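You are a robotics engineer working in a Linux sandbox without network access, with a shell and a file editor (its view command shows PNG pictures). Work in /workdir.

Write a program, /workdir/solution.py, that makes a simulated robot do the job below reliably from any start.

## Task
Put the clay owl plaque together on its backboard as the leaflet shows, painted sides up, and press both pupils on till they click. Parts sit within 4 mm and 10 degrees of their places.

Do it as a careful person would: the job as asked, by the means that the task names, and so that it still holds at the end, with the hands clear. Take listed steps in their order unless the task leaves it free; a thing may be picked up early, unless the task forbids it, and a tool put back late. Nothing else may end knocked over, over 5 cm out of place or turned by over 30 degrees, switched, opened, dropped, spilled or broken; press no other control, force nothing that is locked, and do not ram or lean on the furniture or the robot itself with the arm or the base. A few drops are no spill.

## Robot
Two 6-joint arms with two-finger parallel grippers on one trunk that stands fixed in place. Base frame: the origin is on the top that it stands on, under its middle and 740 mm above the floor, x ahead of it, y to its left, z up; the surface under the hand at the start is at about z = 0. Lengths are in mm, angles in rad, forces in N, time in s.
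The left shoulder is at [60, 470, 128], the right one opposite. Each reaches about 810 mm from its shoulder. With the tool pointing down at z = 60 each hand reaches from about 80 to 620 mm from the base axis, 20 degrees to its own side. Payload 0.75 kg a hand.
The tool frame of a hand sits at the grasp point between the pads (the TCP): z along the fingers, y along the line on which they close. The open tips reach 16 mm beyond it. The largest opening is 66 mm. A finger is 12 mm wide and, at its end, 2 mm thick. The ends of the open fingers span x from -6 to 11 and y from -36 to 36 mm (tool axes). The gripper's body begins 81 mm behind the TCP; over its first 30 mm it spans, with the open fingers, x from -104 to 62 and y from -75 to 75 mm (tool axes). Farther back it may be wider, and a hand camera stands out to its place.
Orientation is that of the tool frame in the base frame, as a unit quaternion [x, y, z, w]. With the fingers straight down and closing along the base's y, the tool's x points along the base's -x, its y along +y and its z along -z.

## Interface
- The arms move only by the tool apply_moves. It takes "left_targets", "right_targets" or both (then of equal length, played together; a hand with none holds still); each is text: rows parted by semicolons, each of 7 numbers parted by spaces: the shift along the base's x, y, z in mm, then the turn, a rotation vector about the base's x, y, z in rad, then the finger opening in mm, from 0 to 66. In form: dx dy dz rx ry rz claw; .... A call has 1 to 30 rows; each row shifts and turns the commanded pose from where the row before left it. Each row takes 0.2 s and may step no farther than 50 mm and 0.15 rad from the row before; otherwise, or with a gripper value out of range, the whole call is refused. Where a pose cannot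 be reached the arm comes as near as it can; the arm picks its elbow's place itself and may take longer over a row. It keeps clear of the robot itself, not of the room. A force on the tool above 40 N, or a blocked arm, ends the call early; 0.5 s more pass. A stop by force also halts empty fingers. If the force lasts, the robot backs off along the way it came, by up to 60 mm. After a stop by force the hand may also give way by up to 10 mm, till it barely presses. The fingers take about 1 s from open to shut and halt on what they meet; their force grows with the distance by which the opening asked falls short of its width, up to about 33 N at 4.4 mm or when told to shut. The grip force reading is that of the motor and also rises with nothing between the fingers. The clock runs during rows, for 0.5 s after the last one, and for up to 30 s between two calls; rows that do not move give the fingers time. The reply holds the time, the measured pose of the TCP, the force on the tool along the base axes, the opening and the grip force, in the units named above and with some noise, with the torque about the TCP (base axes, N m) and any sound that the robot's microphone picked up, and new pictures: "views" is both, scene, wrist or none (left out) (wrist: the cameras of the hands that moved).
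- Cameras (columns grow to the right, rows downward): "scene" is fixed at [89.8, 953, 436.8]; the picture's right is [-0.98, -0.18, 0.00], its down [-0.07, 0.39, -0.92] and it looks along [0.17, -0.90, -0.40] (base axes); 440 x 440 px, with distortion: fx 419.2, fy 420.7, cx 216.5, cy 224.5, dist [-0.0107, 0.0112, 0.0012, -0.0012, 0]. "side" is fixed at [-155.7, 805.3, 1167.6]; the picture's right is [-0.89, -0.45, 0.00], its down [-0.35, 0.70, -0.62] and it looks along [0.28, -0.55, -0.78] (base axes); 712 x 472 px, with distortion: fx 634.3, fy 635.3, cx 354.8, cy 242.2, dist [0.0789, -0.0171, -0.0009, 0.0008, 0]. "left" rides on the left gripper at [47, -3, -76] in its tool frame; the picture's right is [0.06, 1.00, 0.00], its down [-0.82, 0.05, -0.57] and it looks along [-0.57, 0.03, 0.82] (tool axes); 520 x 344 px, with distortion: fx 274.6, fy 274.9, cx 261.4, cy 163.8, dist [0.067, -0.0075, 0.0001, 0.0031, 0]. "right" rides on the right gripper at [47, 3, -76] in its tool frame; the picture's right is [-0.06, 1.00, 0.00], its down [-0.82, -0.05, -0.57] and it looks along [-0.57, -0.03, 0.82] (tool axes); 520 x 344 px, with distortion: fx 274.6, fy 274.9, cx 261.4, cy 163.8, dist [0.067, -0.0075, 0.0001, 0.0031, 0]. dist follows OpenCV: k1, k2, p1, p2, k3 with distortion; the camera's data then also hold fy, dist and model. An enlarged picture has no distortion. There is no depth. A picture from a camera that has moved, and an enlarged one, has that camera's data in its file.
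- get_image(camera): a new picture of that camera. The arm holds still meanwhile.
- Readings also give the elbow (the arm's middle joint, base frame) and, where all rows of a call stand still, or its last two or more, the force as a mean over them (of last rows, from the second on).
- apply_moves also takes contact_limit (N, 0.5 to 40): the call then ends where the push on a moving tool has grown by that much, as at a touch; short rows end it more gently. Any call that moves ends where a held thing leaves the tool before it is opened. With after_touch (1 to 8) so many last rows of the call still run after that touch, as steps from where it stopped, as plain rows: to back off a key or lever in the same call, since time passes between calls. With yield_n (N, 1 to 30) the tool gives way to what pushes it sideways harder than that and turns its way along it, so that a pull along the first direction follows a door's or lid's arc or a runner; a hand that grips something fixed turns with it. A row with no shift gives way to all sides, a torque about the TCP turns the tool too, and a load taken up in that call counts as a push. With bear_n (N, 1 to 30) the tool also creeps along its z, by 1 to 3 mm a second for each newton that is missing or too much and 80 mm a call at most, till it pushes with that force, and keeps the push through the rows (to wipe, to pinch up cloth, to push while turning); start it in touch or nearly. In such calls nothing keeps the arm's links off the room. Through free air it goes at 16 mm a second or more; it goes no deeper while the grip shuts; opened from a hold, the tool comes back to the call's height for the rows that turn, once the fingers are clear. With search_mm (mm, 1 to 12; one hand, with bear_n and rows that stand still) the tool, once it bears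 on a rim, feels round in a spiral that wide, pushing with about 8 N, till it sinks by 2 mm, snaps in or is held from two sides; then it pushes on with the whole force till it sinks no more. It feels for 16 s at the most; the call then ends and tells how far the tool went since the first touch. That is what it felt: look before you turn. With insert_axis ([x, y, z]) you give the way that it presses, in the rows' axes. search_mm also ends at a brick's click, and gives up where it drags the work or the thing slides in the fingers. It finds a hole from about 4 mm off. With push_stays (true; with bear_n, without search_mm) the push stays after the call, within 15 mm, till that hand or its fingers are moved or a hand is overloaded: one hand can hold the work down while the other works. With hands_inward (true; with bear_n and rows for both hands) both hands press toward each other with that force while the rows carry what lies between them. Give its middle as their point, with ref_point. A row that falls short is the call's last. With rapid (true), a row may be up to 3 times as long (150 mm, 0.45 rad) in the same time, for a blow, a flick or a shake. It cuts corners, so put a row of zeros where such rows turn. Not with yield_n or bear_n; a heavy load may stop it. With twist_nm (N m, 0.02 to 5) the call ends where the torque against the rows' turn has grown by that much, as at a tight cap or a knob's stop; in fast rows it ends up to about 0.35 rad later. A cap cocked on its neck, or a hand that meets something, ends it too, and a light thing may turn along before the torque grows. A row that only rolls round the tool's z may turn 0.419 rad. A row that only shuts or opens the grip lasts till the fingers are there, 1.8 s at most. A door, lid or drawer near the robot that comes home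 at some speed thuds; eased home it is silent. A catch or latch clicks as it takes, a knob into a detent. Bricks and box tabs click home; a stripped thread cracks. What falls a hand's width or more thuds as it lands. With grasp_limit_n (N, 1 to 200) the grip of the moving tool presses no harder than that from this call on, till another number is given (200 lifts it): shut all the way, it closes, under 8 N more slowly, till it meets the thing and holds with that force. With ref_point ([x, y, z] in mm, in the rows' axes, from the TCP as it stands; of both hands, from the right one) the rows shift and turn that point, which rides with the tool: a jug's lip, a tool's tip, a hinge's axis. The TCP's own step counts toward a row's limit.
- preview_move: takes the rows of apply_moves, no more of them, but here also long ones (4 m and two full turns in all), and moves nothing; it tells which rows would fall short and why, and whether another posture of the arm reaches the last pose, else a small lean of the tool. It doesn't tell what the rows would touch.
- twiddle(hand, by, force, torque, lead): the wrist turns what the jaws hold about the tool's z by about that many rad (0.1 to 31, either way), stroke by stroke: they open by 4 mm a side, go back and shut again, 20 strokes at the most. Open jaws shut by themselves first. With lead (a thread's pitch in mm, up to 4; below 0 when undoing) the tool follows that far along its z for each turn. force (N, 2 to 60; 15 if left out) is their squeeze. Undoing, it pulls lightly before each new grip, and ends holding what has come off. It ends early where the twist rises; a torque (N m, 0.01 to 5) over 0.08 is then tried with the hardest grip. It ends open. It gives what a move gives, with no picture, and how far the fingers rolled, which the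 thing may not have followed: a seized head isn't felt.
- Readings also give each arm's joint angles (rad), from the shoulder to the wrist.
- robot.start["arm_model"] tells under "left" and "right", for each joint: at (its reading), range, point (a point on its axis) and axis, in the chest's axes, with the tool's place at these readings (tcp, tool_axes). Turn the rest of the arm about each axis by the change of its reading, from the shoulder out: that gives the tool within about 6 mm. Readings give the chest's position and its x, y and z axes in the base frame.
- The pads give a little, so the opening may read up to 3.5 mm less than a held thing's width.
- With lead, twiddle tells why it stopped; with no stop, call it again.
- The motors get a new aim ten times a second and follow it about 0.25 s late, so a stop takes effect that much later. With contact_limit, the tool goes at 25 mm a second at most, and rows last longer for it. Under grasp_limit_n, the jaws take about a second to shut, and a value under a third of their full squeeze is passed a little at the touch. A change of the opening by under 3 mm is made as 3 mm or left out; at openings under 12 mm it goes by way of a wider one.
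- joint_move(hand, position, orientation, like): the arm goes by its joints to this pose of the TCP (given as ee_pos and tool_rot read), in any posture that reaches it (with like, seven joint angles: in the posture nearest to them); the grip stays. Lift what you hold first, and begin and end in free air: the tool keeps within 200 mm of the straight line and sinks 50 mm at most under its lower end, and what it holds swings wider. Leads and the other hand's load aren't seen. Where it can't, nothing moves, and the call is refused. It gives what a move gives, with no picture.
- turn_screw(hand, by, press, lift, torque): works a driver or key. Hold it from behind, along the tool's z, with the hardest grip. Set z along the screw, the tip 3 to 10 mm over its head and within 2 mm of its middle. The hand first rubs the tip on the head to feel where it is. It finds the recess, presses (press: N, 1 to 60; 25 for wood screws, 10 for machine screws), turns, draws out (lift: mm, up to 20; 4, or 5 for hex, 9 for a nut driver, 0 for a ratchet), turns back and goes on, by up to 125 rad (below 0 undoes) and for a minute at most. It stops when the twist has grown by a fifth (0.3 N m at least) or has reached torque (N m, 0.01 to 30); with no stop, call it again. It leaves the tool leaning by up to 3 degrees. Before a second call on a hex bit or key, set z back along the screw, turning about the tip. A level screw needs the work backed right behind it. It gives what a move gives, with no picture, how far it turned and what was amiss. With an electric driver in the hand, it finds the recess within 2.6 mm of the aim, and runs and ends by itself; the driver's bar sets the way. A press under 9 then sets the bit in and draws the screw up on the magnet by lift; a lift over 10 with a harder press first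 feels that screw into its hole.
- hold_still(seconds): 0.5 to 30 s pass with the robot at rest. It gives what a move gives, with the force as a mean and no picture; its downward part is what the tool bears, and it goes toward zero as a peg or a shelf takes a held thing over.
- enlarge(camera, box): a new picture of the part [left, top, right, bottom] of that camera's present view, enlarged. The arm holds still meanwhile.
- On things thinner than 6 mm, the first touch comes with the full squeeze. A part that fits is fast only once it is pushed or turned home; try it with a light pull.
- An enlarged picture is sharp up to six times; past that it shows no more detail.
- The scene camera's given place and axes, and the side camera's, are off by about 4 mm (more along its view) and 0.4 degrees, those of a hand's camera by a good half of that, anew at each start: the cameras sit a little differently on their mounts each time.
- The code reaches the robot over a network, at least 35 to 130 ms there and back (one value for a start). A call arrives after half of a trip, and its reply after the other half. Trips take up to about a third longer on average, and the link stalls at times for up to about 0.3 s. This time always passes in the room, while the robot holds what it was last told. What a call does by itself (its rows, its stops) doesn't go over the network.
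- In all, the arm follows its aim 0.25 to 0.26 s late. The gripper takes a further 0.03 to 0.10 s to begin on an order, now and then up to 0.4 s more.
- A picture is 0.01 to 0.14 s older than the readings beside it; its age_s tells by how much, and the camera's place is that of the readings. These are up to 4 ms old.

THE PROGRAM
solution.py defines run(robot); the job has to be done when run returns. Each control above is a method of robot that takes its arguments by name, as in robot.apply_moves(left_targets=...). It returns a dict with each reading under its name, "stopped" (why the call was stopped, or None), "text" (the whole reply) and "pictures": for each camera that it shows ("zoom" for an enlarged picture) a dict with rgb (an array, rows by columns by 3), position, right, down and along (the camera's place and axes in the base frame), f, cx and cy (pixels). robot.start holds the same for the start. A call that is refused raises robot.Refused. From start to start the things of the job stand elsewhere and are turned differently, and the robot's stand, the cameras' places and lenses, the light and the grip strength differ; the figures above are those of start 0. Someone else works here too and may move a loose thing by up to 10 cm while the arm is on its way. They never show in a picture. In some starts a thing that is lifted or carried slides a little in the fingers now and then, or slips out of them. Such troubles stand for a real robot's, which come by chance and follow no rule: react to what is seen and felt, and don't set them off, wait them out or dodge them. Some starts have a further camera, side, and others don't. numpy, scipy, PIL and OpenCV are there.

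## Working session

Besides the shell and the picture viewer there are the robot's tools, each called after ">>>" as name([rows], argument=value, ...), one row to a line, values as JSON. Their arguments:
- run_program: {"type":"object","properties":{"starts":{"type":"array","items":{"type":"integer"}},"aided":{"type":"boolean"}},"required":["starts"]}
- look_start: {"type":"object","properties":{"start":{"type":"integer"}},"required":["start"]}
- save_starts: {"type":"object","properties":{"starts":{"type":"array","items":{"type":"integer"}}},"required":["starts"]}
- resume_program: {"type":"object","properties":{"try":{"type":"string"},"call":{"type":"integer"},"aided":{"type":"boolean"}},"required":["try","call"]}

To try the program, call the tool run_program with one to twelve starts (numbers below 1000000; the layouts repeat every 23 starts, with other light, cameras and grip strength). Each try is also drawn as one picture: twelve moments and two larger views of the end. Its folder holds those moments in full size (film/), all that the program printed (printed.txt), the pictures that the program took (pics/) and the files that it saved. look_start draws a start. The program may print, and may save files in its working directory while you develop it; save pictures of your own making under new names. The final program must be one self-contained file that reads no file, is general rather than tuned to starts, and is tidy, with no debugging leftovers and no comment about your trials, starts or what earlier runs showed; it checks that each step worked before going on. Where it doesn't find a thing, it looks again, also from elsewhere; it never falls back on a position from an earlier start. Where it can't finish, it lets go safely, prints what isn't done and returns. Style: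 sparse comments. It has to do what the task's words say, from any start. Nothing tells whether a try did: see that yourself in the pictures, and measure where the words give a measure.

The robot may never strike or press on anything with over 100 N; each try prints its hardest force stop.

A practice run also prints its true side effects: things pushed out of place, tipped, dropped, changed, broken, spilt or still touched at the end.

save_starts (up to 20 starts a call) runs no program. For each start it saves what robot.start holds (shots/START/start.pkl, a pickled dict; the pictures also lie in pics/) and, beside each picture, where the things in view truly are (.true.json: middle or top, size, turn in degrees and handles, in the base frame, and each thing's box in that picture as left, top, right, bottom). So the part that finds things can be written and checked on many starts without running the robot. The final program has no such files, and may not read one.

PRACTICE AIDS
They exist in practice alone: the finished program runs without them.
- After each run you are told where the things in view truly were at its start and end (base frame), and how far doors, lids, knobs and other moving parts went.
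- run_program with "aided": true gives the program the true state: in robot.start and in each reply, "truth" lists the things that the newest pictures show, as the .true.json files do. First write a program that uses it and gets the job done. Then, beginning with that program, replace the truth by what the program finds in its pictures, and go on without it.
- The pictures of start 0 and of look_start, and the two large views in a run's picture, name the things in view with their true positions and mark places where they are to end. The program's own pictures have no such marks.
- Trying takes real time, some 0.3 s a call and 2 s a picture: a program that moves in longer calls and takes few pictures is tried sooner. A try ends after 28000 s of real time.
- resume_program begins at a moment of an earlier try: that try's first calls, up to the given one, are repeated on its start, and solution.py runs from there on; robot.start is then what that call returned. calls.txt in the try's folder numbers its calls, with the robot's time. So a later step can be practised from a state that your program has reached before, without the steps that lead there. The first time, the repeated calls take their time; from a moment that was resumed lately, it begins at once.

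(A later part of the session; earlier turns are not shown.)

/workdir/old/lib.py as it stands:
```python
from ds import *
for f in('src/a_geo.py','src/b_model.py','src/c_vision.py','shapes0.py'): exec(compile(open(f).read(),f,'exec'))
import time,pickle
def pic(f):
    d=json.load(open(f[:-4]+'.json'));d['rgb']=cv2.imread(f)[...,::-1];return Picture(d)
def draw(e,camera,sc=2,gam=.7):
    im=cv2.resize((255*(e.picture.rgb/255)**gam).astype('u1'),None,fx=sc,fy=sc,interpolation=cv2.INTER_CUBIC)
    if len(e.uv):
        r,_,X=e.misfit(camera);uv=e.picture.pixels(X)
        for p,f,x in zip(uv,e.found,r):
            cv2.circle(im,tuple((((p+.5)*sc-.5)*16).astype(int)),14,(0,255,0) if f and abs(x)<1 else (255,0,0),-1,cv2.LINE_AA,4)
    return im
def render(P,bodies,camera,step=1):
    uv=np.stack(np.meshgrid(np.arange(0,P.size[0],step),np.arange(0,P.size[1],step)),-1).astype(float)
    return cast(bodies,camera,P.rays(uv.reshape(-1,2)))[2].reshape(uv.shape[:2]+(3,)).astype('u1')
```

```bash
cd /workdir && cat rg.py; echo ------; cat rc.py; cp -r src old/src_040pre; ls tmp/*.pkl tmp/*.npy tmp/*.txt 2>/dev/null | head -20
```

```text
# replays logged looks through the current vision; saves supports, poses and what a fresh scan finds
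from lk import *
import lib
out={}
for d in sys.argv[2:]:
    K=looks(d);L=replay(d);B=Bench(Fake(L[0][3]));J=thaw(d,min(pickle.load(open(d+'/ck.pkl','rb'))))
    for i,(n,look) in enumerate(K.items()):
        _,side,lens,T,before,state,a,tt=look[:8]
        p,bs,f=scene(L,look,False);arm=B.arms[side=='right'];arm.note(L[n][3]);arm.lens=lens;B.doubt=before[1].copy()
        for x,e in zip(B.arms,before[2]): x.errors=e.copy()
        B.board=bs[0];B.mounted=[b for b in bs if b.where=='mounted'];B.loose=[b for b in bs if b.where=='loose'];arm.held=next((b for b in bs if b.carried),None)
        p.T=arm.tool@lens;B.update(arm,p,*a)
        rec=[(b.kind.name,b.where,b.local(p),b.edges,b.support,b.T) for b in bs];found=None
        if not arm.held and (i<14 or i%3==0):
            hand=B.hand(arm);due={s.kind.name for s in J.seats}-{b.kind.name for b in B.mounted if b.kind.name not in('foot','eye ring','pupil')}
            found=[(q.kind.name,q.place,yaw_of(q.T),q.support,q.merit) for q in Chart(p,tt,hand,B.plaque).pieces(p,[KINDS[k] for k in sorted(due)],B.plaque+hand)]
        out[d,n]=rec,found,[(b.kind.name,b.place,yaw_of(b.T)) for b in B.loose]
pickle.dump(out,open(f'tmp/rg_{sys.argv[1]}.pkl','wb'))
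------
from lib import *
def load(t): return pickle.load(open(f'tmp/rg_{t}a.pkl','rb'))|pickle.load(open(f'tmp/rg_{t}b.pkl','rb'))
A,B=load(sys.argv[1]),load(sys.argv[2]);S=collections.defaultdict(list);odd=[]
for k in A:
    for a,b in zip(A[k][0],B[k][0]):
        if a[3]>=25 and b[3]>=25:
            near=norm(a[2][:3,3])<140;mid=(0,0,5)
            dv=norm(a[2][:3,3]-b[2][:3,3])
            if near: S[a[0].replace('left ','').replace('right ','').replace('long ','').replace('medium ','').replace('short ',''),a[1]].append((a[4],b[4],dv))
            if (a[4]<0.4)!=(b[4]<0.4) or near and dv>1.2: odd.append((k[0][-2:],k[1],a[0],a[1],int(a[3]),round(float(a[4]),2),round(float(b[4]),2),round(float(dv),1)))
for k,v in sorted(S.items()):
    v=np.array(v);print(k,len(v),'min %.2f>%.2f p5 %.2f>%.2f med %.2f>%.2f  dv med %.2f p95 %.2f'%(*v[:,:2].min(0),*np.percentile(v[:,:2],5,0),*np.median(v[:,:2],0),np.median(v[:,2]),np.percentile(v[:,2],95)))
for o in odd[:25]: print(o)
for t,X in zip('AB',(A,B)):
    good=bad=sure=0;bl=[]
    for k,(r,found,_) in X.items():
        ref=[x for kk,v in X.items() if kk[0]==k[0] and abs(kk[1]-k[1])<400 for x in v[2]]
        for name,place,yaw,s,m in found or []:
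            if any(n==name and norm(p-place)<14 and (name in('pupil','eye ring') or abs(wrap(y-yaw))<.3) for n,p,y in ref): good+=1;sure+=m>SURE
            else: bad+=1;bl.append((k[0][-2:],k[1],name,place.round().tolist(),round(float(s),2),round(float(m),2)))
    print(t,good,sure,bad,bl[:14])
tmp/m1.pkl
tmp/m2.pkl
tmp/n320.txt
tmp/n321.txt
tmp/new.txt
tmp/new0.txt
tmp/new1.txt
tmp/old.txt
tmp/old0.txt
tmp/old1.txt
tmp/rg_0a.pkl
tmp/rg_0b.pkl
tmp/rg_1a.pkl
tmp/rg_1b.pkl
tmp/rg_2a.pkl
tmp/rg_2b.pkl
tmp/strays.pkl
tmp/t22.txt
tmp/tops.pkl
```

```bash
cd /workdir && ls && ls src old runs | head -150 && wc -l src/*.py
```

```text
an1.py
an2.py
an3.py
an4.py
ba.pkl
ba.py
ba1.pkl
bm.py
build.py
ds.py
ed.py
endv.py
fb.py
final.py
fl.py
hd.py
hj.py
hs.py
lib.py
lk.py
mont.py
old
pc.py
pc2.py
pics
plot.py
rc.py
rg.py
rp.py
runs
seq.py
shapes0.py
sheet.py
shots
sl.py
solution.py
src
st.py
start0
t1.py
t10.py
t11.py
t12.py
t13.py
t14.py
t15.py
t16.py
t17.py
t18.py
t19.py
t2.py
t20.py
t21.py
t22.py
t23.py
t3.py
t4.py
t5.py
t6.py
t7.py
t8.py
t9.py
tmp
tr.py
old:
ba.py
final_034.py
final_037.py
final_038.py
lib.py
shapes0.py
sol_023.py
src
src_0101_1130
src_025
src_032
src_033
src_034
src_037
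src_040pre

runs:
002_start1
003_start0
004_start0
005_start0
006_start0
007_start0
008_start1
008_start2
008_start3
008_start4
008_start5
008_start7
009_start1
010_start1
011_start1
012_start1
013_start1
013_start2
014_start1
014_start3
015_start1
016_start11
016_start3
017_start11
017_start3
018_start11
019_start11
020_start0
020_start2
020_start4
020_start5
021_start1
021_start6
021_start7
021_start8
022_start1
022_start3
022_start6
022_start7
022_start8
022_start9
023_start10
023_start11
023_start23
023_start25
023_start3
023_start9
024_start24
024_start29
024_start30
024_start31
025_start26
025_start27
025_start28
025_start46
025_start47
025_start52
026_start31
027_start31
028_start31
029_start30
030_start24
031_start29
032_start32
032_start33
032_start34
032_start48
033_start49
033_start50
033_start51
033_start53
033_start54
033_start69
034_start12
034_start13
034_start14
034_start15
034_start16
034_start17
035_start18
035_start19
035_start20
035_start21
035_start22
036_start18
037_start18
037_start35
037_start36
037_start37
037_start38
037_start41
038_start39
038_start40
038_start42
038_start43
038_start44
038_start45
039_start55
039_start56
039_start57
039_start64
039_start70
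039_start71
039_start72
039_start73
040_start58
040_start59
040_start60
040_start61
040_start62
040_start63
040_start65
040_start66
040_start67
040_start68
040_start74
040_start75

src:
a_geo.py
b_model.py
c_vision.py
cam0.py
d_shapes.py
dev.py
e_arm.py
f_room.py
g_find.py
h_plan.py
i_job.py
k0.py
kin.py
    98 src/a_geo.py
    50 src/b_model.py
   264 src/c_vision.py
    29 src/cam0.py
   204 src/d_shapes.py
    67 src/dev.py
   194 src/e_arm.py
   113 src/f_room.py
   263 src/g_find.py
   251 src/h_plan.py
   617 src/i_job.py
    27 src/k0.py
    37 src/kin.py
    19 src/pv.py
    20 src/t.py
    31 src/th.py
    10 src/x1.py
    20 src/x2.py
    17 src/x3.py
    14 src/x4.py
     1 src/x5.py
  2346 total
```

```bash
cd /workdir && cat src/c_vision.py
```

```text
# ---------------------------------------------------------------- seeing

def tone(rgb):
    """Colour as brightness (at half weight) and two hues; a camera's gain and cast only shift these."""
    r, g, b = np.moveaxis(np.log(np.asarray(rgb, np.float32) + 8), -1, 0)
    return np.stack([(r + 2 * g + b) / 8, r - g, 0.7 * (b - g)], -1)


def lookup(image, uv):
    uv = np.asarray(uv, np.float32)
    grid = uv.reshape(len(uv), -1, 2)
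    values = cv2.remap(image, grid[..., 0], grid[..., 1], cv2.INTER_LINEAR, borderMode=cv2.BORDER_REPLICATE)
    return values.reshape(uv.shape[:-1] + image.shape[2:])


class Picture:
    """T is the camera's pose in the room, lens its pose on the tool."""

    def __init__(self, data):
        self.rgb = np.asarray(data["rgb"], np.float32)
        self.size = np.array(self.rgb.shape[1::-1])
        self.f = np.array([data["f"], data.get("fy", data["f"])], float)
        self.centre = np.array([data["cx"], data["cy"]], float)
        self.dist = np.array(data.get("dist", [0] * 5), float)
        u, _, v = np.linalg.svd(np.array([data["right"], data["down"], data["along"]], float).T)
        self.T, self.lens = pose(data["position"], u @ v), np.eye(4)
        self.tones = tone(cv2.GaussianBlur(self.rgb, (0, 0), 0.7))

    def pixels(self, local):
        xy = np.clip(local[..., :2] / np.maximum(local[..., 2:], 1e-3), -1.6, 1.6)
        x, y = xy[..., 0], xy[..., 1]
        r2 = x * x + y * y
        k1, k2, p1, p2, _ = self.dist
        g = 1 + r2 * (k1 + r2 * k2)
        bent = np.stack([x * g + 2 * p1 * x * y + p2 * (r2 + 2 * x * x),
                         y * g + p1 * (r2 + 2 * y * y) + 2 * p2 * x * y], -1)
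        return bent * self.f + self.centre

    def rays(self, uv):
        d = np.concatenate([(uv - self.centre) / self.f, np.ones(uv.shape[:-1] + (1,))], -1)
        for _ in range(4):
            d[..., :2] -= 0.92 * (self.pixels(d) - uv) / self.f
        return unit(d)

    def holds(self, uv, margin=0):
        return np.all((uv >= margin) & (uv <= self.size - 1 - margin), -1)

    def cover(self, bodies):
        """The pixels that these bodies take up."""
        mask = np.zeros(self.size[::-1], np.uint8)
        for body in bodies:
            for corners in body.model.convex:
                X = apply(body.local(self), corners)
                if X[:, 2].min() > 1:
                    uv = X[:, :2] / X[:, 2:] * self.f + self.centre if body.carried else self.pixels(X)
                    cv2.fillConvexPoly(mask, cv2.convexHull(uv.round().astype(np.int32)), 1)
        return mask


class Body:
    """A model at a pose, in the tool's frame if carried.

    A fit moves it by its own spread and, through its basis, with the unknowns that all bodies share.
    """

    def __init__(self, model, T, own=None, basis=None, carried=False, measured=True):
        self.model, self.T, self.own, self.basis = model, T, own, basis
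        self.carried, self.measured = carried, measured
        self.edges, self.support = 0, 0.0

    def local(self, picture):
        return inv(picture.lens if self.carried else picture.T) @ self.T

    def seen(self, support=0.6, edges=25):
        return self.support >= support and self.edges >= edges


def cast(bodies, picture, rays):
    """Distance, body index (-1 for the table) and colour of what the camera's rays meet first."""
    down = rays @ picture.T[2, :3]
    depth = np.where(down < -1e-3, -picture.T[2, 3] / np.minimum(down, -1e-3), 1e6) + 20
    owner = np.full(len(rays), -1)
    colour = np.tile(np.array(TABLE, float), (len(rays), 1))

    def near(directions, middle, radius):
        distance = norm(middle)
        if distance <= radius:
            return np.arange(len(directions))
        return np.nonzero(directions @ middle > np.sqrt(distance ** 2 - radius ** 2))[0]

    for index, body in enumerate(bodies):
        L = body.local(picture)
        some = near(rays, apply(L, body.model.middle), body.model.radius)
        if not len(some):
            continue
        origin, directions, up = inv(L)[:3, 3], rays[some] @ L[:3, :3], (picture.T @ L)[2, :3]
        for planes, middle, radius, paint, shade in body.model.parts:
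            few = near(directions, middle - origin, radius)
            if not len(few):
                continue
            slope = directions[few] @ planes[:, :3].T + 1e-12
            t = -(planes[:, :3] @ origin + planes[:, 3]) / slope
            entering = np.where(slope < 0, t, -1e9)
            enter, leave = entering.max(1), np.where(slope > 0, t, 1e9).min(1)
            hit = (enter < leave) & (enter > 0) & (enter < depth[some[few]] - 1e-3)
            ids = some[few[hit]]
            depth[ids], owner[ids] = enter[hit], index
            normals = planes[entering[hit].argmax(1), :3]
            lit = np.clip((normals @ up - np.maximum(normals[:, 2], 0) * (normals[:, 2] < 0.7)) / 0.45, 0, 1)
            colour[ids] = np.outer(shade + (1 - shade) * lit, paint)
    return depth, owner, colour


class Edges:
    """The bodies' edges that a picture should show, and where it does show them."""

    def __init__(self, picture, bodies):
        self.picture, self.bodies = picture, bodies
        rows = [np.zeros((0, 7))]
        for index, body in enumerate(bodies):
            if body.measured:
                m, L = body.model, body.local(picture)
                sight = inv(L)[:3, 3] - m.points
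                front = [np.sum(sight * n, 1) > 0 for n in m.faces]
                ids = np.nonzero((front[0] != front[1]) | (front[0] & m.sharp))[0]
                X = apply(L, m.points[ids])
                uv = picture.pixels(X)
                tangent = picture.pixels(X + 0.1 * m.tangents[ids] @ L[:3, :3].T) - uv
                good = np.nonzero(picture.holds(uv, 5) & (X[:, 2] > 20) & (norm(tangent, axis=1) > 0.02))[0]
                cell = max(2.5, norm(tangent[good], axis=1).sum() / 60)
                good = good[np.unique((uv[good] // cell) @ (1, 4096), return_index=True)[1]]
                rows.append(np.c_[np.full(len(good), index), ids[good], uv[good],
                                  unit(tangent[good]) @ [[0, 1], [-1, 0]], norm(X[good], axis=1)])
        rows = np.vstack(rows)
        offsets = np.array([-2.6, -0.6, 0, 0.6, 2.6, 0, 0]) + np.outer(7 * picture.f[0] / rows[:, 6], [0] * 5 + [-1, 1])
        rays = picture.rays(rows[:, None, 2:4] + offsets[..., None] * rows[:, None, 4:6])
        depth, owner, colour = cast(bodies, picture, rays.reshape(-1, 3))
        depth, owner, colour = depth.reshape(-1, 7), owner.reshape(-1, 7), colour.reshape(-1, 7, 3)
        level = np.c_[depth, rows[:, 6]] * (rays @ picture.T[2, :3])[:, [0, 1, 2, 3, 4, 5, 6, 2]]
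        fixed = np.array([not b.carried for b in bodies] + [False])
        for near, far in (([0, 1], 5), ([3, 4], 6)):
            crevice = fixed[owner[:, far]] & (level[:, near].mean(1) < level[:, [far, 7]].min(1) - 3)
            colour[np.ix_(crevice, near)] *= 0.35
        owner, shades = owner[:, :5], tone(colour)
        contrast = shades[:, 3] - shades[:, 1]
        blind = np.array([b.carried and not b.measured for b in bodies] + [False])
        keep = ((depth[:, 2] > rows[:, 6] - 0.4) & (norm(contrast, axis=1) > 0.09) & ~blind[owner].any(1)
                & (norm(shades[:, [0, 4]] - shades[:, [1, 3]], axis=2).max(1) < 0.04)
                & (owner[:, [1, 3]] == rows[:, :1]).any(1))
        shadow = np.outer(np.clip((depth[:, 1] - depth[:, 3]) / 4, -1, 1), (0.3, 0, 0))
        shadow[shadow[:, 0] * contrast[:, 0] < -0.08] = 0
        self.dimmed = (unit(contrast + shadow) * norm(contrast, axis=1, keepdims=True))[keep]
        rows = rows[keep]
        self.body, samples = rows[:, :2].astype(int).T
        self.uv, self.normal, self.contrast = rows[:, 2:4], rows[:, 4:6], contrast[keep]
        self.points = np.array([bodies[b].model.points[s] for b, s in zip(self.body, samples)]).reshape(-1, 3)
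        self.target, self.found = self.uv.copy(), np.zeros(len(rows), bool)
        # Of the edges of a thing that is held or leans, either side may be the brighter.
        self.unlit = np.array([b.carried or lean_of(b.T) > 0.2 for b in bodies])[self.body]
        self.strong = norm(self.contrast * (1 - np.outer(self.unlit, (0.5, 0, 0))), axis=1) > 0.2

    def response(self, ids, uv):
        """How well the picture shows these edges at these pixels, with or without a shadow on their far side."""
        across = 1.6 * self.normal[ids, None]
        step = lookup(self.picture.tones, uv + across) - lookup(self.picture.tones, uv - across)
        contrast = np.stack([self.contrast[ids, None], self.dimmed[ids, None]])
        along = np.sum(step * contrast, -1) / np.sum(contrast ** 2, -1)
        size = norm(step, axis=-1)
        along *= np.clip(along * norm(contrast, axis=-1) / (size + 0.01), 0, 1) ** 2
        either_way = 0.5 * np.tanh(size / np.maximum(0.15, 0.55 * norm(contrast[0], axis=-1)))
        return np.maximum(along.max(0), self.unlit[ids, None] * either_way)

    def best_shift(self, ids, reach):
        """The shift in the picture that lays these edges best on the picture's."""
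        if len(ids) < 10:
            return np.zeros(2)
        ids = ids[::len(ids) // 300 + 1]
        steps = np.arange(-reach, reach + 0.1, 2.0)
        shifts = np.stack(np.meshgrid(steps, steps), -1).reshape(-1, 2)
        score = np.clip(self.response(ids, self.uv[ids, None] + shifts), 0, 0.7).mean(0)
        score = cv2.GaussianBlur(score.reshape(len(steps), -1), (0, 0), 0.8).ravel()
        return shifts[np.argmax(score * (1 - 0.1 * np.sum(shifts ** 2, 1) / reach ** 2))]

    def search(self, reach, shift):
        if not len(self.uv):
            return
        ids = np.arange(len(self.uv))
        steps = np.arange(-reach - 0.5, reach + 0.6, 0.5)
        start, normal = (self.uv + shift)[:, None], self.normal[:, None]
        sideways = [k * normal @ [[0, 1], [-1, 0]] for k in (-1, 0, 1)]
        r = gaussian_filter1d(sum(self.response(ids, start + steps[:, None] * normal + s) for s in sideways) / 3, 1, 1)
        peak = (r[:, 1:-1] >= r[:, :-2]) & (r[:, 1:-1] > r[:, 2:]) & (r[:, 1:-1] > 0.22)
        score = peak * np.minimum(r[:, 1:-1], 0.8) * np.exp(-0.7 * (steps[1:-1] / reach) ** 2)
        start = start + steps[1 + score.argmax(1), None, None] * normal
        fine = np.arange(-3.5, 3.6, 0.5)
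        line = sum(lookup(self.picture.rgb, start + fine[:, None] * normal + s) for s in sideways)
        weights = (line[:, 11] - line[:, 3]) / (line[:, 11] + line[:, 3] + 60)
        slope = gaussian_filter1d(np.sum(line * weights[:, None], -1), 1.4, 1, order=1, mode="nearest")
        k = 4 + slope[:, 4:11].argmax(1)
        a, b, c = (slope[ids, k + j] for j in (-1, 0, 1))
        offset = fine[k] + 0.25 * (a - c) / np.minimum(a - 2 * b + c, -1e-6)
        offset += 0.37 * np.clip(self.contrast[:, 0], -0.5, 0.5)  # the brighter side bleeds over
        self.found = (score.max(1) > 0) & (b >= a) & (b >= c)
        self.target = start[:, 0] + np.clip(offset, -2, 2)[:, None] * self.normal

    def misfit(self):
        """Distances in pixels from the found edges, their gradients and the points, in the camera's frame."""
        frames = np.array([b.local(self.picture) for b in self.bodies])[self.body]
        X = np.einsum("nij,nj->ni", frames[:, :3, :3], self.points) + frames[:, :3, 3]
        gradient = self.normal * self.picture.f / X[:, 2:]
        gradient = np.c_[gradient, -np.sum(gradient * X[:, :2], 1) / X[:, 2]]
        return np.sum((self.picture.pixels(X) - self.target) * self.normal, 1), gradient, X


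def fit(picture, eye, bodies, doubt, reaches=(6, 3, 2.5), sweep=0):
    """Moves the eye (the tool that bears the camera) and the bodies till their edges lie on the picture's.

    doubt is the covariance of the shared unknowns; their correction and new covariance are returned.
    """
    n, private = len(doubt), [b for b in bodies if b.own is not None]
    prior = np.diag(np.concatenate([np.ones(n)] + [b.own ** -2.0 for b in private]))
    prior[:n, :n] = np.linalg.inv(doubt)
    first, moves = {}, {}
    for b in [eye] + bodies:
        first[b], moves[b] = b.T, np.zeros((6, len(prior)))
        if b.basis is not None:
            moves[b][:, :n] = b.basis
    for i, b in enumerate(private):
        moves[b][:, n + 6 * i:n + 6 * i + 6] = np.eye(6)
    x = np.zeros(len(prior))
    picture.T = eye.T @ picture.lens
    for reach in reaches:
        edges = Edges(picture, bodies)
        shift = np.zeros((len(edges.uv), 2))
        if sweep:
            group = np.array([i if b.basis is None else -1 for i, b in enumerate(bodies)])[edges.body]
            for g in np.unique(group):
                shift[group == g] = edges.best_shift(np.nonzero(group == g)[0], sweep)
        edges.search(reach, shift)
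        for width in ([sweep] if sweep else []) + [reach / k for k in (1, 2, 3, 4, 5)]:
            r, gradient, X = edges.misfit()
            J = np.zeros((len(r), len(x)))
            for index in np.unique(edges.body):
                body, ids = bodies[index], edges.body == index
                camera = picture.lens if body.carried else picture.T
                g, P = gradient[ids] @ camera[:3, :3].T, apply(camera, X[ids])
                for b, sign in ((body, 1),) if body.carried else ((body, 1), (eye, -1)):
                    J[ids] += sign * np.c_[g, np.cross(P - b.T[:3, 3], g)] @ moves[b]
            crowd = 1 + np.bincount(edges.body)[edges.body] / 100
            weight = edges.found / (1 + (r / width) ** 2) ** 2 / max(0.6, width) ** 2 / crowd
            H = prior + J.T @ (J * weight[:, None])
            x -= np.linalg.solve(H, prior @ x + J.T @ (weight * r))
            for b in first:
                b.T = nudged(first[b], moves[b] @ x)
            picture.T = eye.T @ picture.lens
        sweep = 0
    r, _, X = edges.misfit()
    for index, b in enumerate(bodies):
        close = edges.found & (abs(r) < np.maximum(1.0, (b.basis is not None) * 0.65 * picture.f[0] / X[:, 2]))
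        clear = (edges.body == index) & (close | edges.strong)
        b.edges = clear.sum()
        b.support = close[clear].sum() / max(b.edges, 1)
    return x[:n], np.linalg.inv(H)[:n, :n]
```

```bash
cd /workdir && cat src/h_plan.py
```

```text
# ---------------------------------------------------------------- planning

NEVER = np.inf
TILTS = np.array([0, 10, -10, 20, -20, 30, -30]) * DEG
STEEP = np.outer(np.arange(40, 151, 10), (1, -1)).ravel() * DEG
HEADINGS = np.arange(24) * PI / 12
STANDOFF = pose((22, 0, -55))
HOVER = 67.0
SLACK = 5.0
Plan = collections.namedtuple("Plan", "cost piece grasp opening spot")


class Grasp:
    """A way to hold a piece: the tool's pose in the piece's frame, with the fingertips some height over its sole."""

    def __init__(self, arm, kind, grip, heading, tilt, height):
        x, y, _, self.width, *extra = grip
        turned = aimed(0, 0, 0, heading, tilt)
        pad, low = (turned @ PADS)[:3, 3], apply(turned, blade(16))[:, 2].min()
        self.hold = pose((x - pad[0], y - pad[1], height - low)) @ turned
        self.arm, self.kind, self.tilt = arm, kind, tilt
        self.effort = 1.5 * (tilt / 0.35) ** 2 + 0.03 * norm((x, y) - kind.centre) + sum(extra) + 1.5 * (height - 2)


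def grasps(arms, piece, tilts=TILTS):
    kind, heights = piece.kind, (2, 5) if piece.own is FREE else (2,)
    return [Grasp(arm, kind, grip, heading, tilt, height)
            for arm, grip, tilt, height in itertools.product(arms, kind.grips, tilts, heights)
            for heading in (HEADINGS if kind.round else (grip[2] - PI / 2, grip[2] + PI / 2))]


class Planner:
    def __init__(self, bench, room):
        self.bench, self.room, self.failed = bench, room, []

    def relief(self, place, margin, without=None):
        things = [b for b in self.bench.plaque + self.bench.loose
                  if b is not without and norm(b.T[:2, 3] - place[:2]) < b.model.radius + 150]
        return Relief.of(things, place, margin)

    def overview(self, without=None):
        """A coarse relief of all the things, with a wide margin."""
        things = [b for b in self.bench.plaque + self.bench.loose if b is not without]
        return Relief.of(things, np.array([300, 0]), 18, 800, 4.0)

    def posture(self, arm, tools):
        """The cost of standing at these poses: for a stretched arm, and for passing near the room's fixtures."""
        cost = 0.0
        for T in tools:
            if arm.strain(T, self.room.wall):
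                return NEVER
            q = arm.needed(T)
            points = apply(T, hand_points(40)[::3])
            if self.room.near.gap(points) < -1:
                return NEVER
            cost = max(cost, 35 * max(0, 1.05 - q[2]) ** 2 + 4 * max(0, abs(q[5]) - 2.6) + 2 * max(0, abs(q[3]) - 0.7)
                       + 3 * (self.room.far.gap(points) < -1) + max(0, 14 - arm.leeway(q)))
        failures = sum(a is arm and norm(between(T, tools[0]) / spread(7, 30, 7, 12)) < 1 for a, T in self.failed)
        return cost + 7 * failures

    def taking(self, grasp, T, relief):
        """The cost of taking up a piece that lies at T, and the opening to come in with."""
        tool = T @ grasp.hold
        cost = self.posture(grasp.arm, (tool, tool @ STANDOFF, raised(tool, 40)))
        if cost < NEVER:
            for extra, price in ((20, 0), (14, 0.5), (9, 2), (6, 5)):
                opening = min(round(grasp.width + extra), WIDE)
                if relief is None or relief.gap(apply(tool, hand_points(opening))) > -0.5:
                    return cost + price + grasp.effort, opening
        return NEVER, WIDE

    def drop(self, hold, width, T, relief):
        """How far above T a piece has to be let go for the fingers to stay clear."""
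        points = np.vstack([finger_points(round(width + extra)) for extra in (0, SLACK)])
        return max(0.0, -relief.gap(apply(T @ hold, points)))

    def setting(self, arm, hold, width, T, relief):
        """The cost of setting a piece at T."""
        cost = self.posture(arm, (T @ hold, raised(T, max(HOVER - T[2, 3], 15)) @ hold))
        drop = self.drop(hold, width, T, relief) if cost < NEVER and relief else 0
        return cost + (drop / 5) ** 2 if drop < 13 else NEVER

    def seating(self, arm, kind, hold, width, T, relief):
        """The least cost of setting a piece on its seat, and the pose for it; a round piece may be turned."""
        poses = [T @ flat(0, 0, yaw) for yaw in (HEADINGS if kind.round else (0,))]
        return min(((self.setting(arm, hold, width, P, relief), P) for P in poses), key=lambda c: c[0])

    def choose(self, piece, T):
        """The best grasp, its opening, and where to set the piece down for the other hand if no grasp does it all."""
        options = grasps(self.bench.arms, piece)
        here, there = self.relief(piece.place, 2, piece), self.relief(T[:3, 3], 0.8, piece)
        take, opening = np.array([self.taking(g, piece.T, here) for g in options]).T
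        costs = {}
        for g in options:
            key = (g.arm, g.tilt, round(g.hold[2, 3], 1)) if piece.kind.round else g
            if key not in costs:
                costs[key] = self.seating(g.arm, g.kind, g.hold, g.width, T, there)[0]
            costs[g] = costs[key]
        seat = np.array([costs[g] for g in options])
        i, spot = np.argmin(take + seat), None
        cost = take[i] + seat[i]
        if cost > 12:
            first, second = np.argsort(take)[:8], np.argsort(seat + [g.effort for g in options])[:8]
            for S in self.clearings(piece):
                there = [(take[j] + self.setting(options[j].arm, options[j].hold, 0, S, None), j) for j in first]
                if min(there)[0] + 8 < cost:
                    total = 8 + min(there)[0] + min(self.taking(options[j], S, None)[0] + seat[j] for j in second)
                    if total < cost:
                        cost, i, spot = total, min(there)[1], S
        if cost > 24 and lean_of(piece.T) > 0.55:
            return self.righting(piece, here)
        return Plan(cost, piece, options[i], opening[i], spot)

    def righting(self, piece, relief):
        """The plan for a toppled piece: to take it from above and set it down as level as the wrist allows."""
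        overview, plans = self.overview(piece), [Plan(NEVER, piece, None, None, None)]
        options = [(*self.taking(g, piece.T, relief), g) for g in grasps(self.bench.arms, piece, STEEP)
                   if overview.gap(apply(piece.T @ g.hold, BULK)) > 9]
        for sign in (1, -1):
            for take, opening, g in sorted((o for o in options if o[2].tilt * sign > 0), key=lambda o: o[0])[:3]:
                cost, spot = self.resting(g.arm, piece, g.hold, piece.place)
                plans.append(Plan((take - g.effort + cost) / 10, piece, g, opening, spot))
                say("  righting", round(take - g.effort, 1), round(cost, 1), round(g.tilt / DEG), spot is not None and round(lean_of(spot) / DEG), round(lean_of(piece.T @ g.hold @ DOWN) / DEG))
        return min(plans, key=lambda plan: plan.cost)

    def resting(self, arm, piece, hold, near):
        """The cost and pose of setting a piece on a free part of the table, leaning if the arm can't turn it level."""
        overview, tilt, options = self.overview(piece), lean_of(hold @ DOWN), [(NEVER, None)]
        for S, lean in itertools.product(self.clearings(piece), np.arange(max(0, tilt - 1.25), tilt + 0.1, 0.12)):
            T = S @ pose(R=rot(lean * unit(np.cross(UP, hold[:3, 2]))))
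            T = raised(T, -apply(T, np.vstack([piece.model.corners, apply(hold, blade(16))]))[:, 2].min())
            if overview.gap(apply(T @ hold, BULK)) > 9:
                cost = self.setting(arm, hold, 0, T, None) + 2 * (tilt - lean) ** 2 + 20 * lean
                options.append((cost + norm(T[:2, 3] - near) / 100, T))
        return min(options, key=lambda o: o[0])

    def touches(self, piece, T):
        """Costs, arms and tool poses for putting the shut fingertips on the middle of a piece at T."""
        relief, options = self.relief(T[:3, 3], 1, piece), []
        for arm, heading, tilt in itertools.product(self.bench.arms, HEADINGS, TILTS):
            tool = aimed(0, 0, 0, heading, tilt)
            tip = min(apply(tool, blade(16)), key=lambda p: p[2]) if tilt else apply(tool, TIP)
            tool = pose(apply(T, (*piece.kind.centre, piece.kind.top * (T[2, 2] > 0))) - tip) @ tool
            if relief.gap(apply(tool, finger_points(0))) > 0:
                options.append((self.posture(arm, (tool, tool @ STANDOFF)) + (tilt / 0.35) ** 2, arm, tool))
        return sorted(options, key=lambda o: o[0])

    def pressing(self, pupil):
        """The arm and tool pose for putting the fingertips on a pupil's dome."""
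        options = []
        for arm, heading, tilt in itertools.product(self.bench.arms, HEADINGS, TILTS[:5]):
            tool = aimed(0, 0, 0, heading, tilt)
            tool = pose(apply(pupil.T, (0, 0, 4)) - apply(tool, TIP + 8 * UP)) @ tool
            change = 1 if arm.parked else 0.2 * abs(arm.needed(tool)[5] - arm.q[5])
            options.append((self.posture(arm, (tool, tool @ STANDOFF)) + (tilt / 0.17) ** 2 + change, arm, tool))
        return min(options, key=lambda o: o[0])[1:]

    def shift(self, piece):
        """A short free way along which to slide a piece that can't be taken up as it lies, and what it leads to."""
        ground, relief, ways = self.relief(piece.place, 0, piece), self.relief(piece.place, 3, piece), []
        sole = apply(piece.T, piece.kind.sole)
        options = grasps(self.bench.arms, piece, TILTS[[0, 3, 4]])
        for length, heading in itertools.product((20, 35, 55, 80), HEADINGS[::2]):
            way = length * rot_z(yaw_of(self.bench.board.T) + heading)[:, 0]
            passed = np.vstack([sole + t * way for t in np.linspace(0.1, 1, 10)])
            if min(ground.gap(passed), self.room.relief.gap(passed)) > min(0, ground.gap(sole)) - 2:
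                T = flat(*piece.place + way[:2], yaw_of(piece.T)) @ flat(*-piece.kind.centre)
                under = -ground.gaps(apply(T, piece.kind.sole))
                cost = min(40, *(self.taking(g, raised(T, under.max()), relief)[0] for g in options))
                ways.append((cost + length / 15 + 12 * np.mean(under < under.max() - 1), way))
        return min(ways, key=lambda w: w[0], default=(NEVER, None))

    def vantages(self, place, normal=UP):
        """Arms and poses that show a place from three sides, best along a normal."""
        options, chosen = [], []
        for arm, heading, tilt in itertools.product(self.bench.arms, HEADINGS[::2], (-0.5, -0.25, 0, 0.25)):
            T = aimed(0, 0, 0, heading, tilt)
            T = pose((*place, 25) - apply(T, (-80, 0, 90))) @ T
            if T[2, 3] > 90:
                slant = 1 - abs((T @ arm.lens)[:3, 2] @ normal)
                options.append((self.posture(arm, [T]) + 2 * arm.parked + 8 * slant, arm, T))
        for cost, arm, T in sorted(options, key=lambda o: o[0]):
            if cost < NEVER and all(abs(wrap(heading_of(T) - heading_of(P))) > 1 for _, P in chosen):
                chosen.append((arm, T))
        return chosen[:3]

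    def clearings(self, piece):
        """Poses for a piece on the freest parts of the table's middle."""
        relief = Relief(self.room.near.origin, self.room.near.cell, self.room.near.heights + ~self.room.bare)
        for body in self.bench.plaque + self.bench.loose:
            for corners in body.model.convex if body is not piece else ():
                relief.fill(apply(body.T, corners), 1)
        space = cv2.distanceTransform((relief.heights == 0).astype(np.uint8), cv2.DIST_L2, 5) * relief.cell
        x, y = np.moveaxis(Room.SPOTS, -1, 0)
        appeal = np.where((space > piece.kind.span + 14) & (x > 90) & (x < 480), 2000 - abs(y) + space / 2, 0)
        for _ in range(12):
            if appeal.max() > 0:
                spot = Room.SPOTS[np.unravel_index(appeal.argmax(), appeal.shape)]
                appeal[norm(Room.SPOTS - spot, axis=-1) < 45] = 0
                yield from (flat(*spot, yaw) @ flat(*-piece.kind.centre) for yaw in HEADINGS[::2])

    def headroom(self, arm, poses):
        """How far to raise each pose so that the held piece would pass over everything even if it tipped."""
        if not arm.held:
            return np.zeros(len(poses))
        relief = self.overview()
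        relief.heights = np.maximum(relief.heights, 10)
        sole = apply(inv(PADS) @ arm.held.T, arm.held.kind.sole[::5])
        points = apply(PADS, np.vstack([sole @ rot_y(tip * DEG) for tip in (-32, 32)]))
        return np.maximum(0, [4 - relief.gap(apply(T, points)) for T in poses])

    def highest(self, arm, T, lift):
        """The pose T raised by as much of lift as the arm reaches."""
        return next((raised(T, z) for z in np.arange(lift, 0, -4) if not arm.strain(raised(T, z), self.room.wall)), T)

    def route(self, arm, goal):
        """Poses from the tool to the goal that swerve from the wall and hop over what else is in the way."""
        relief = Relief(self.room.relief.origin, self.room.relief.cell, np.zeros_like(self.room.relief.heights) + 22)
        if self.bench.board:
            relief.fill(apply(self.bench.board.T, self.bench.board.model.corners), 56)
        for corners in (apply(p.T, p.model.corners) for p in self.bench.loose if p.own is FREE):
            relief.fill(corners, max(corners[:, 2].max(), 56))
        relief.heights = np.maximum(relief.widened(12).heights, self.room.near.heights)
        points = hand_points(WIDE)[::3]
        if arm.held:
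            points = np.vstack([points, apply(arm.held.T, arm.held.model.points[::15])])
        start, routes = arm.tool, []
        for via in ((), (300, 220), (260, 120), (360, 320), (220, 260)):
            stops = [start, goal]
            if via:
                middle = arm.leg(start, goal)
                middle = middle[len(middle) // 2]
                stops.insert(1, pose((via[0], via[1] * arm.sign, middle[2, 3]), middle[:3, :3]))
            poses = [start] + [T for A, B in zip(stops, stops[1:]) for T in arm.leg(A, B)]
            way = np.r_[0, np.cumsum(norm(np.diff([T[:2, 3] for T in poses], axis=0), axis=1) + 4)]
            ramps = 0.5 * np.maximum(abs(way[:, None] - way) - 25, 0)
            swerves = np.max([max(0, self.room.wall + 7 - apply(T, points)[:, 1].min()) for T in poses] - ramps, axis=1)
            poses = [flat(0, swerve) @ T for T, swerve in zip(poses, swerves)]
            lifts = np.max([max(0, 9 - relief.gap(apply(T, points))) for T in poses] - ramps, axis=1)
            least, most = np.minimum(lifts, 90), np.maximum(lifts, np.max(self.headroom(arm, poses) - ramps, axis=1))
            poses = [self.highest(arm, raised(T, low), high - low) for T, low, high in zip(poses, least, most)]
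            strain = sum(arm.strain(T, self.room.wall) for T in poses[2:-1])
            routes.append((100 * strain + max(0, lifts.max() - 70) + max(0, swerves.max() - 25), len(routes), poses))
            if routes[-1][0] == 0:
                break
        poses = min(routes)[2]
        up = arm.leg(start, poses[0], 16) if norm(between(start, poses[0])) > 1 else []
        down = arm.leg(poses[-1], goal, 16) if norm(between(poses[-1], goal)) > 1 else []
        return up + poses[1:] + down
```

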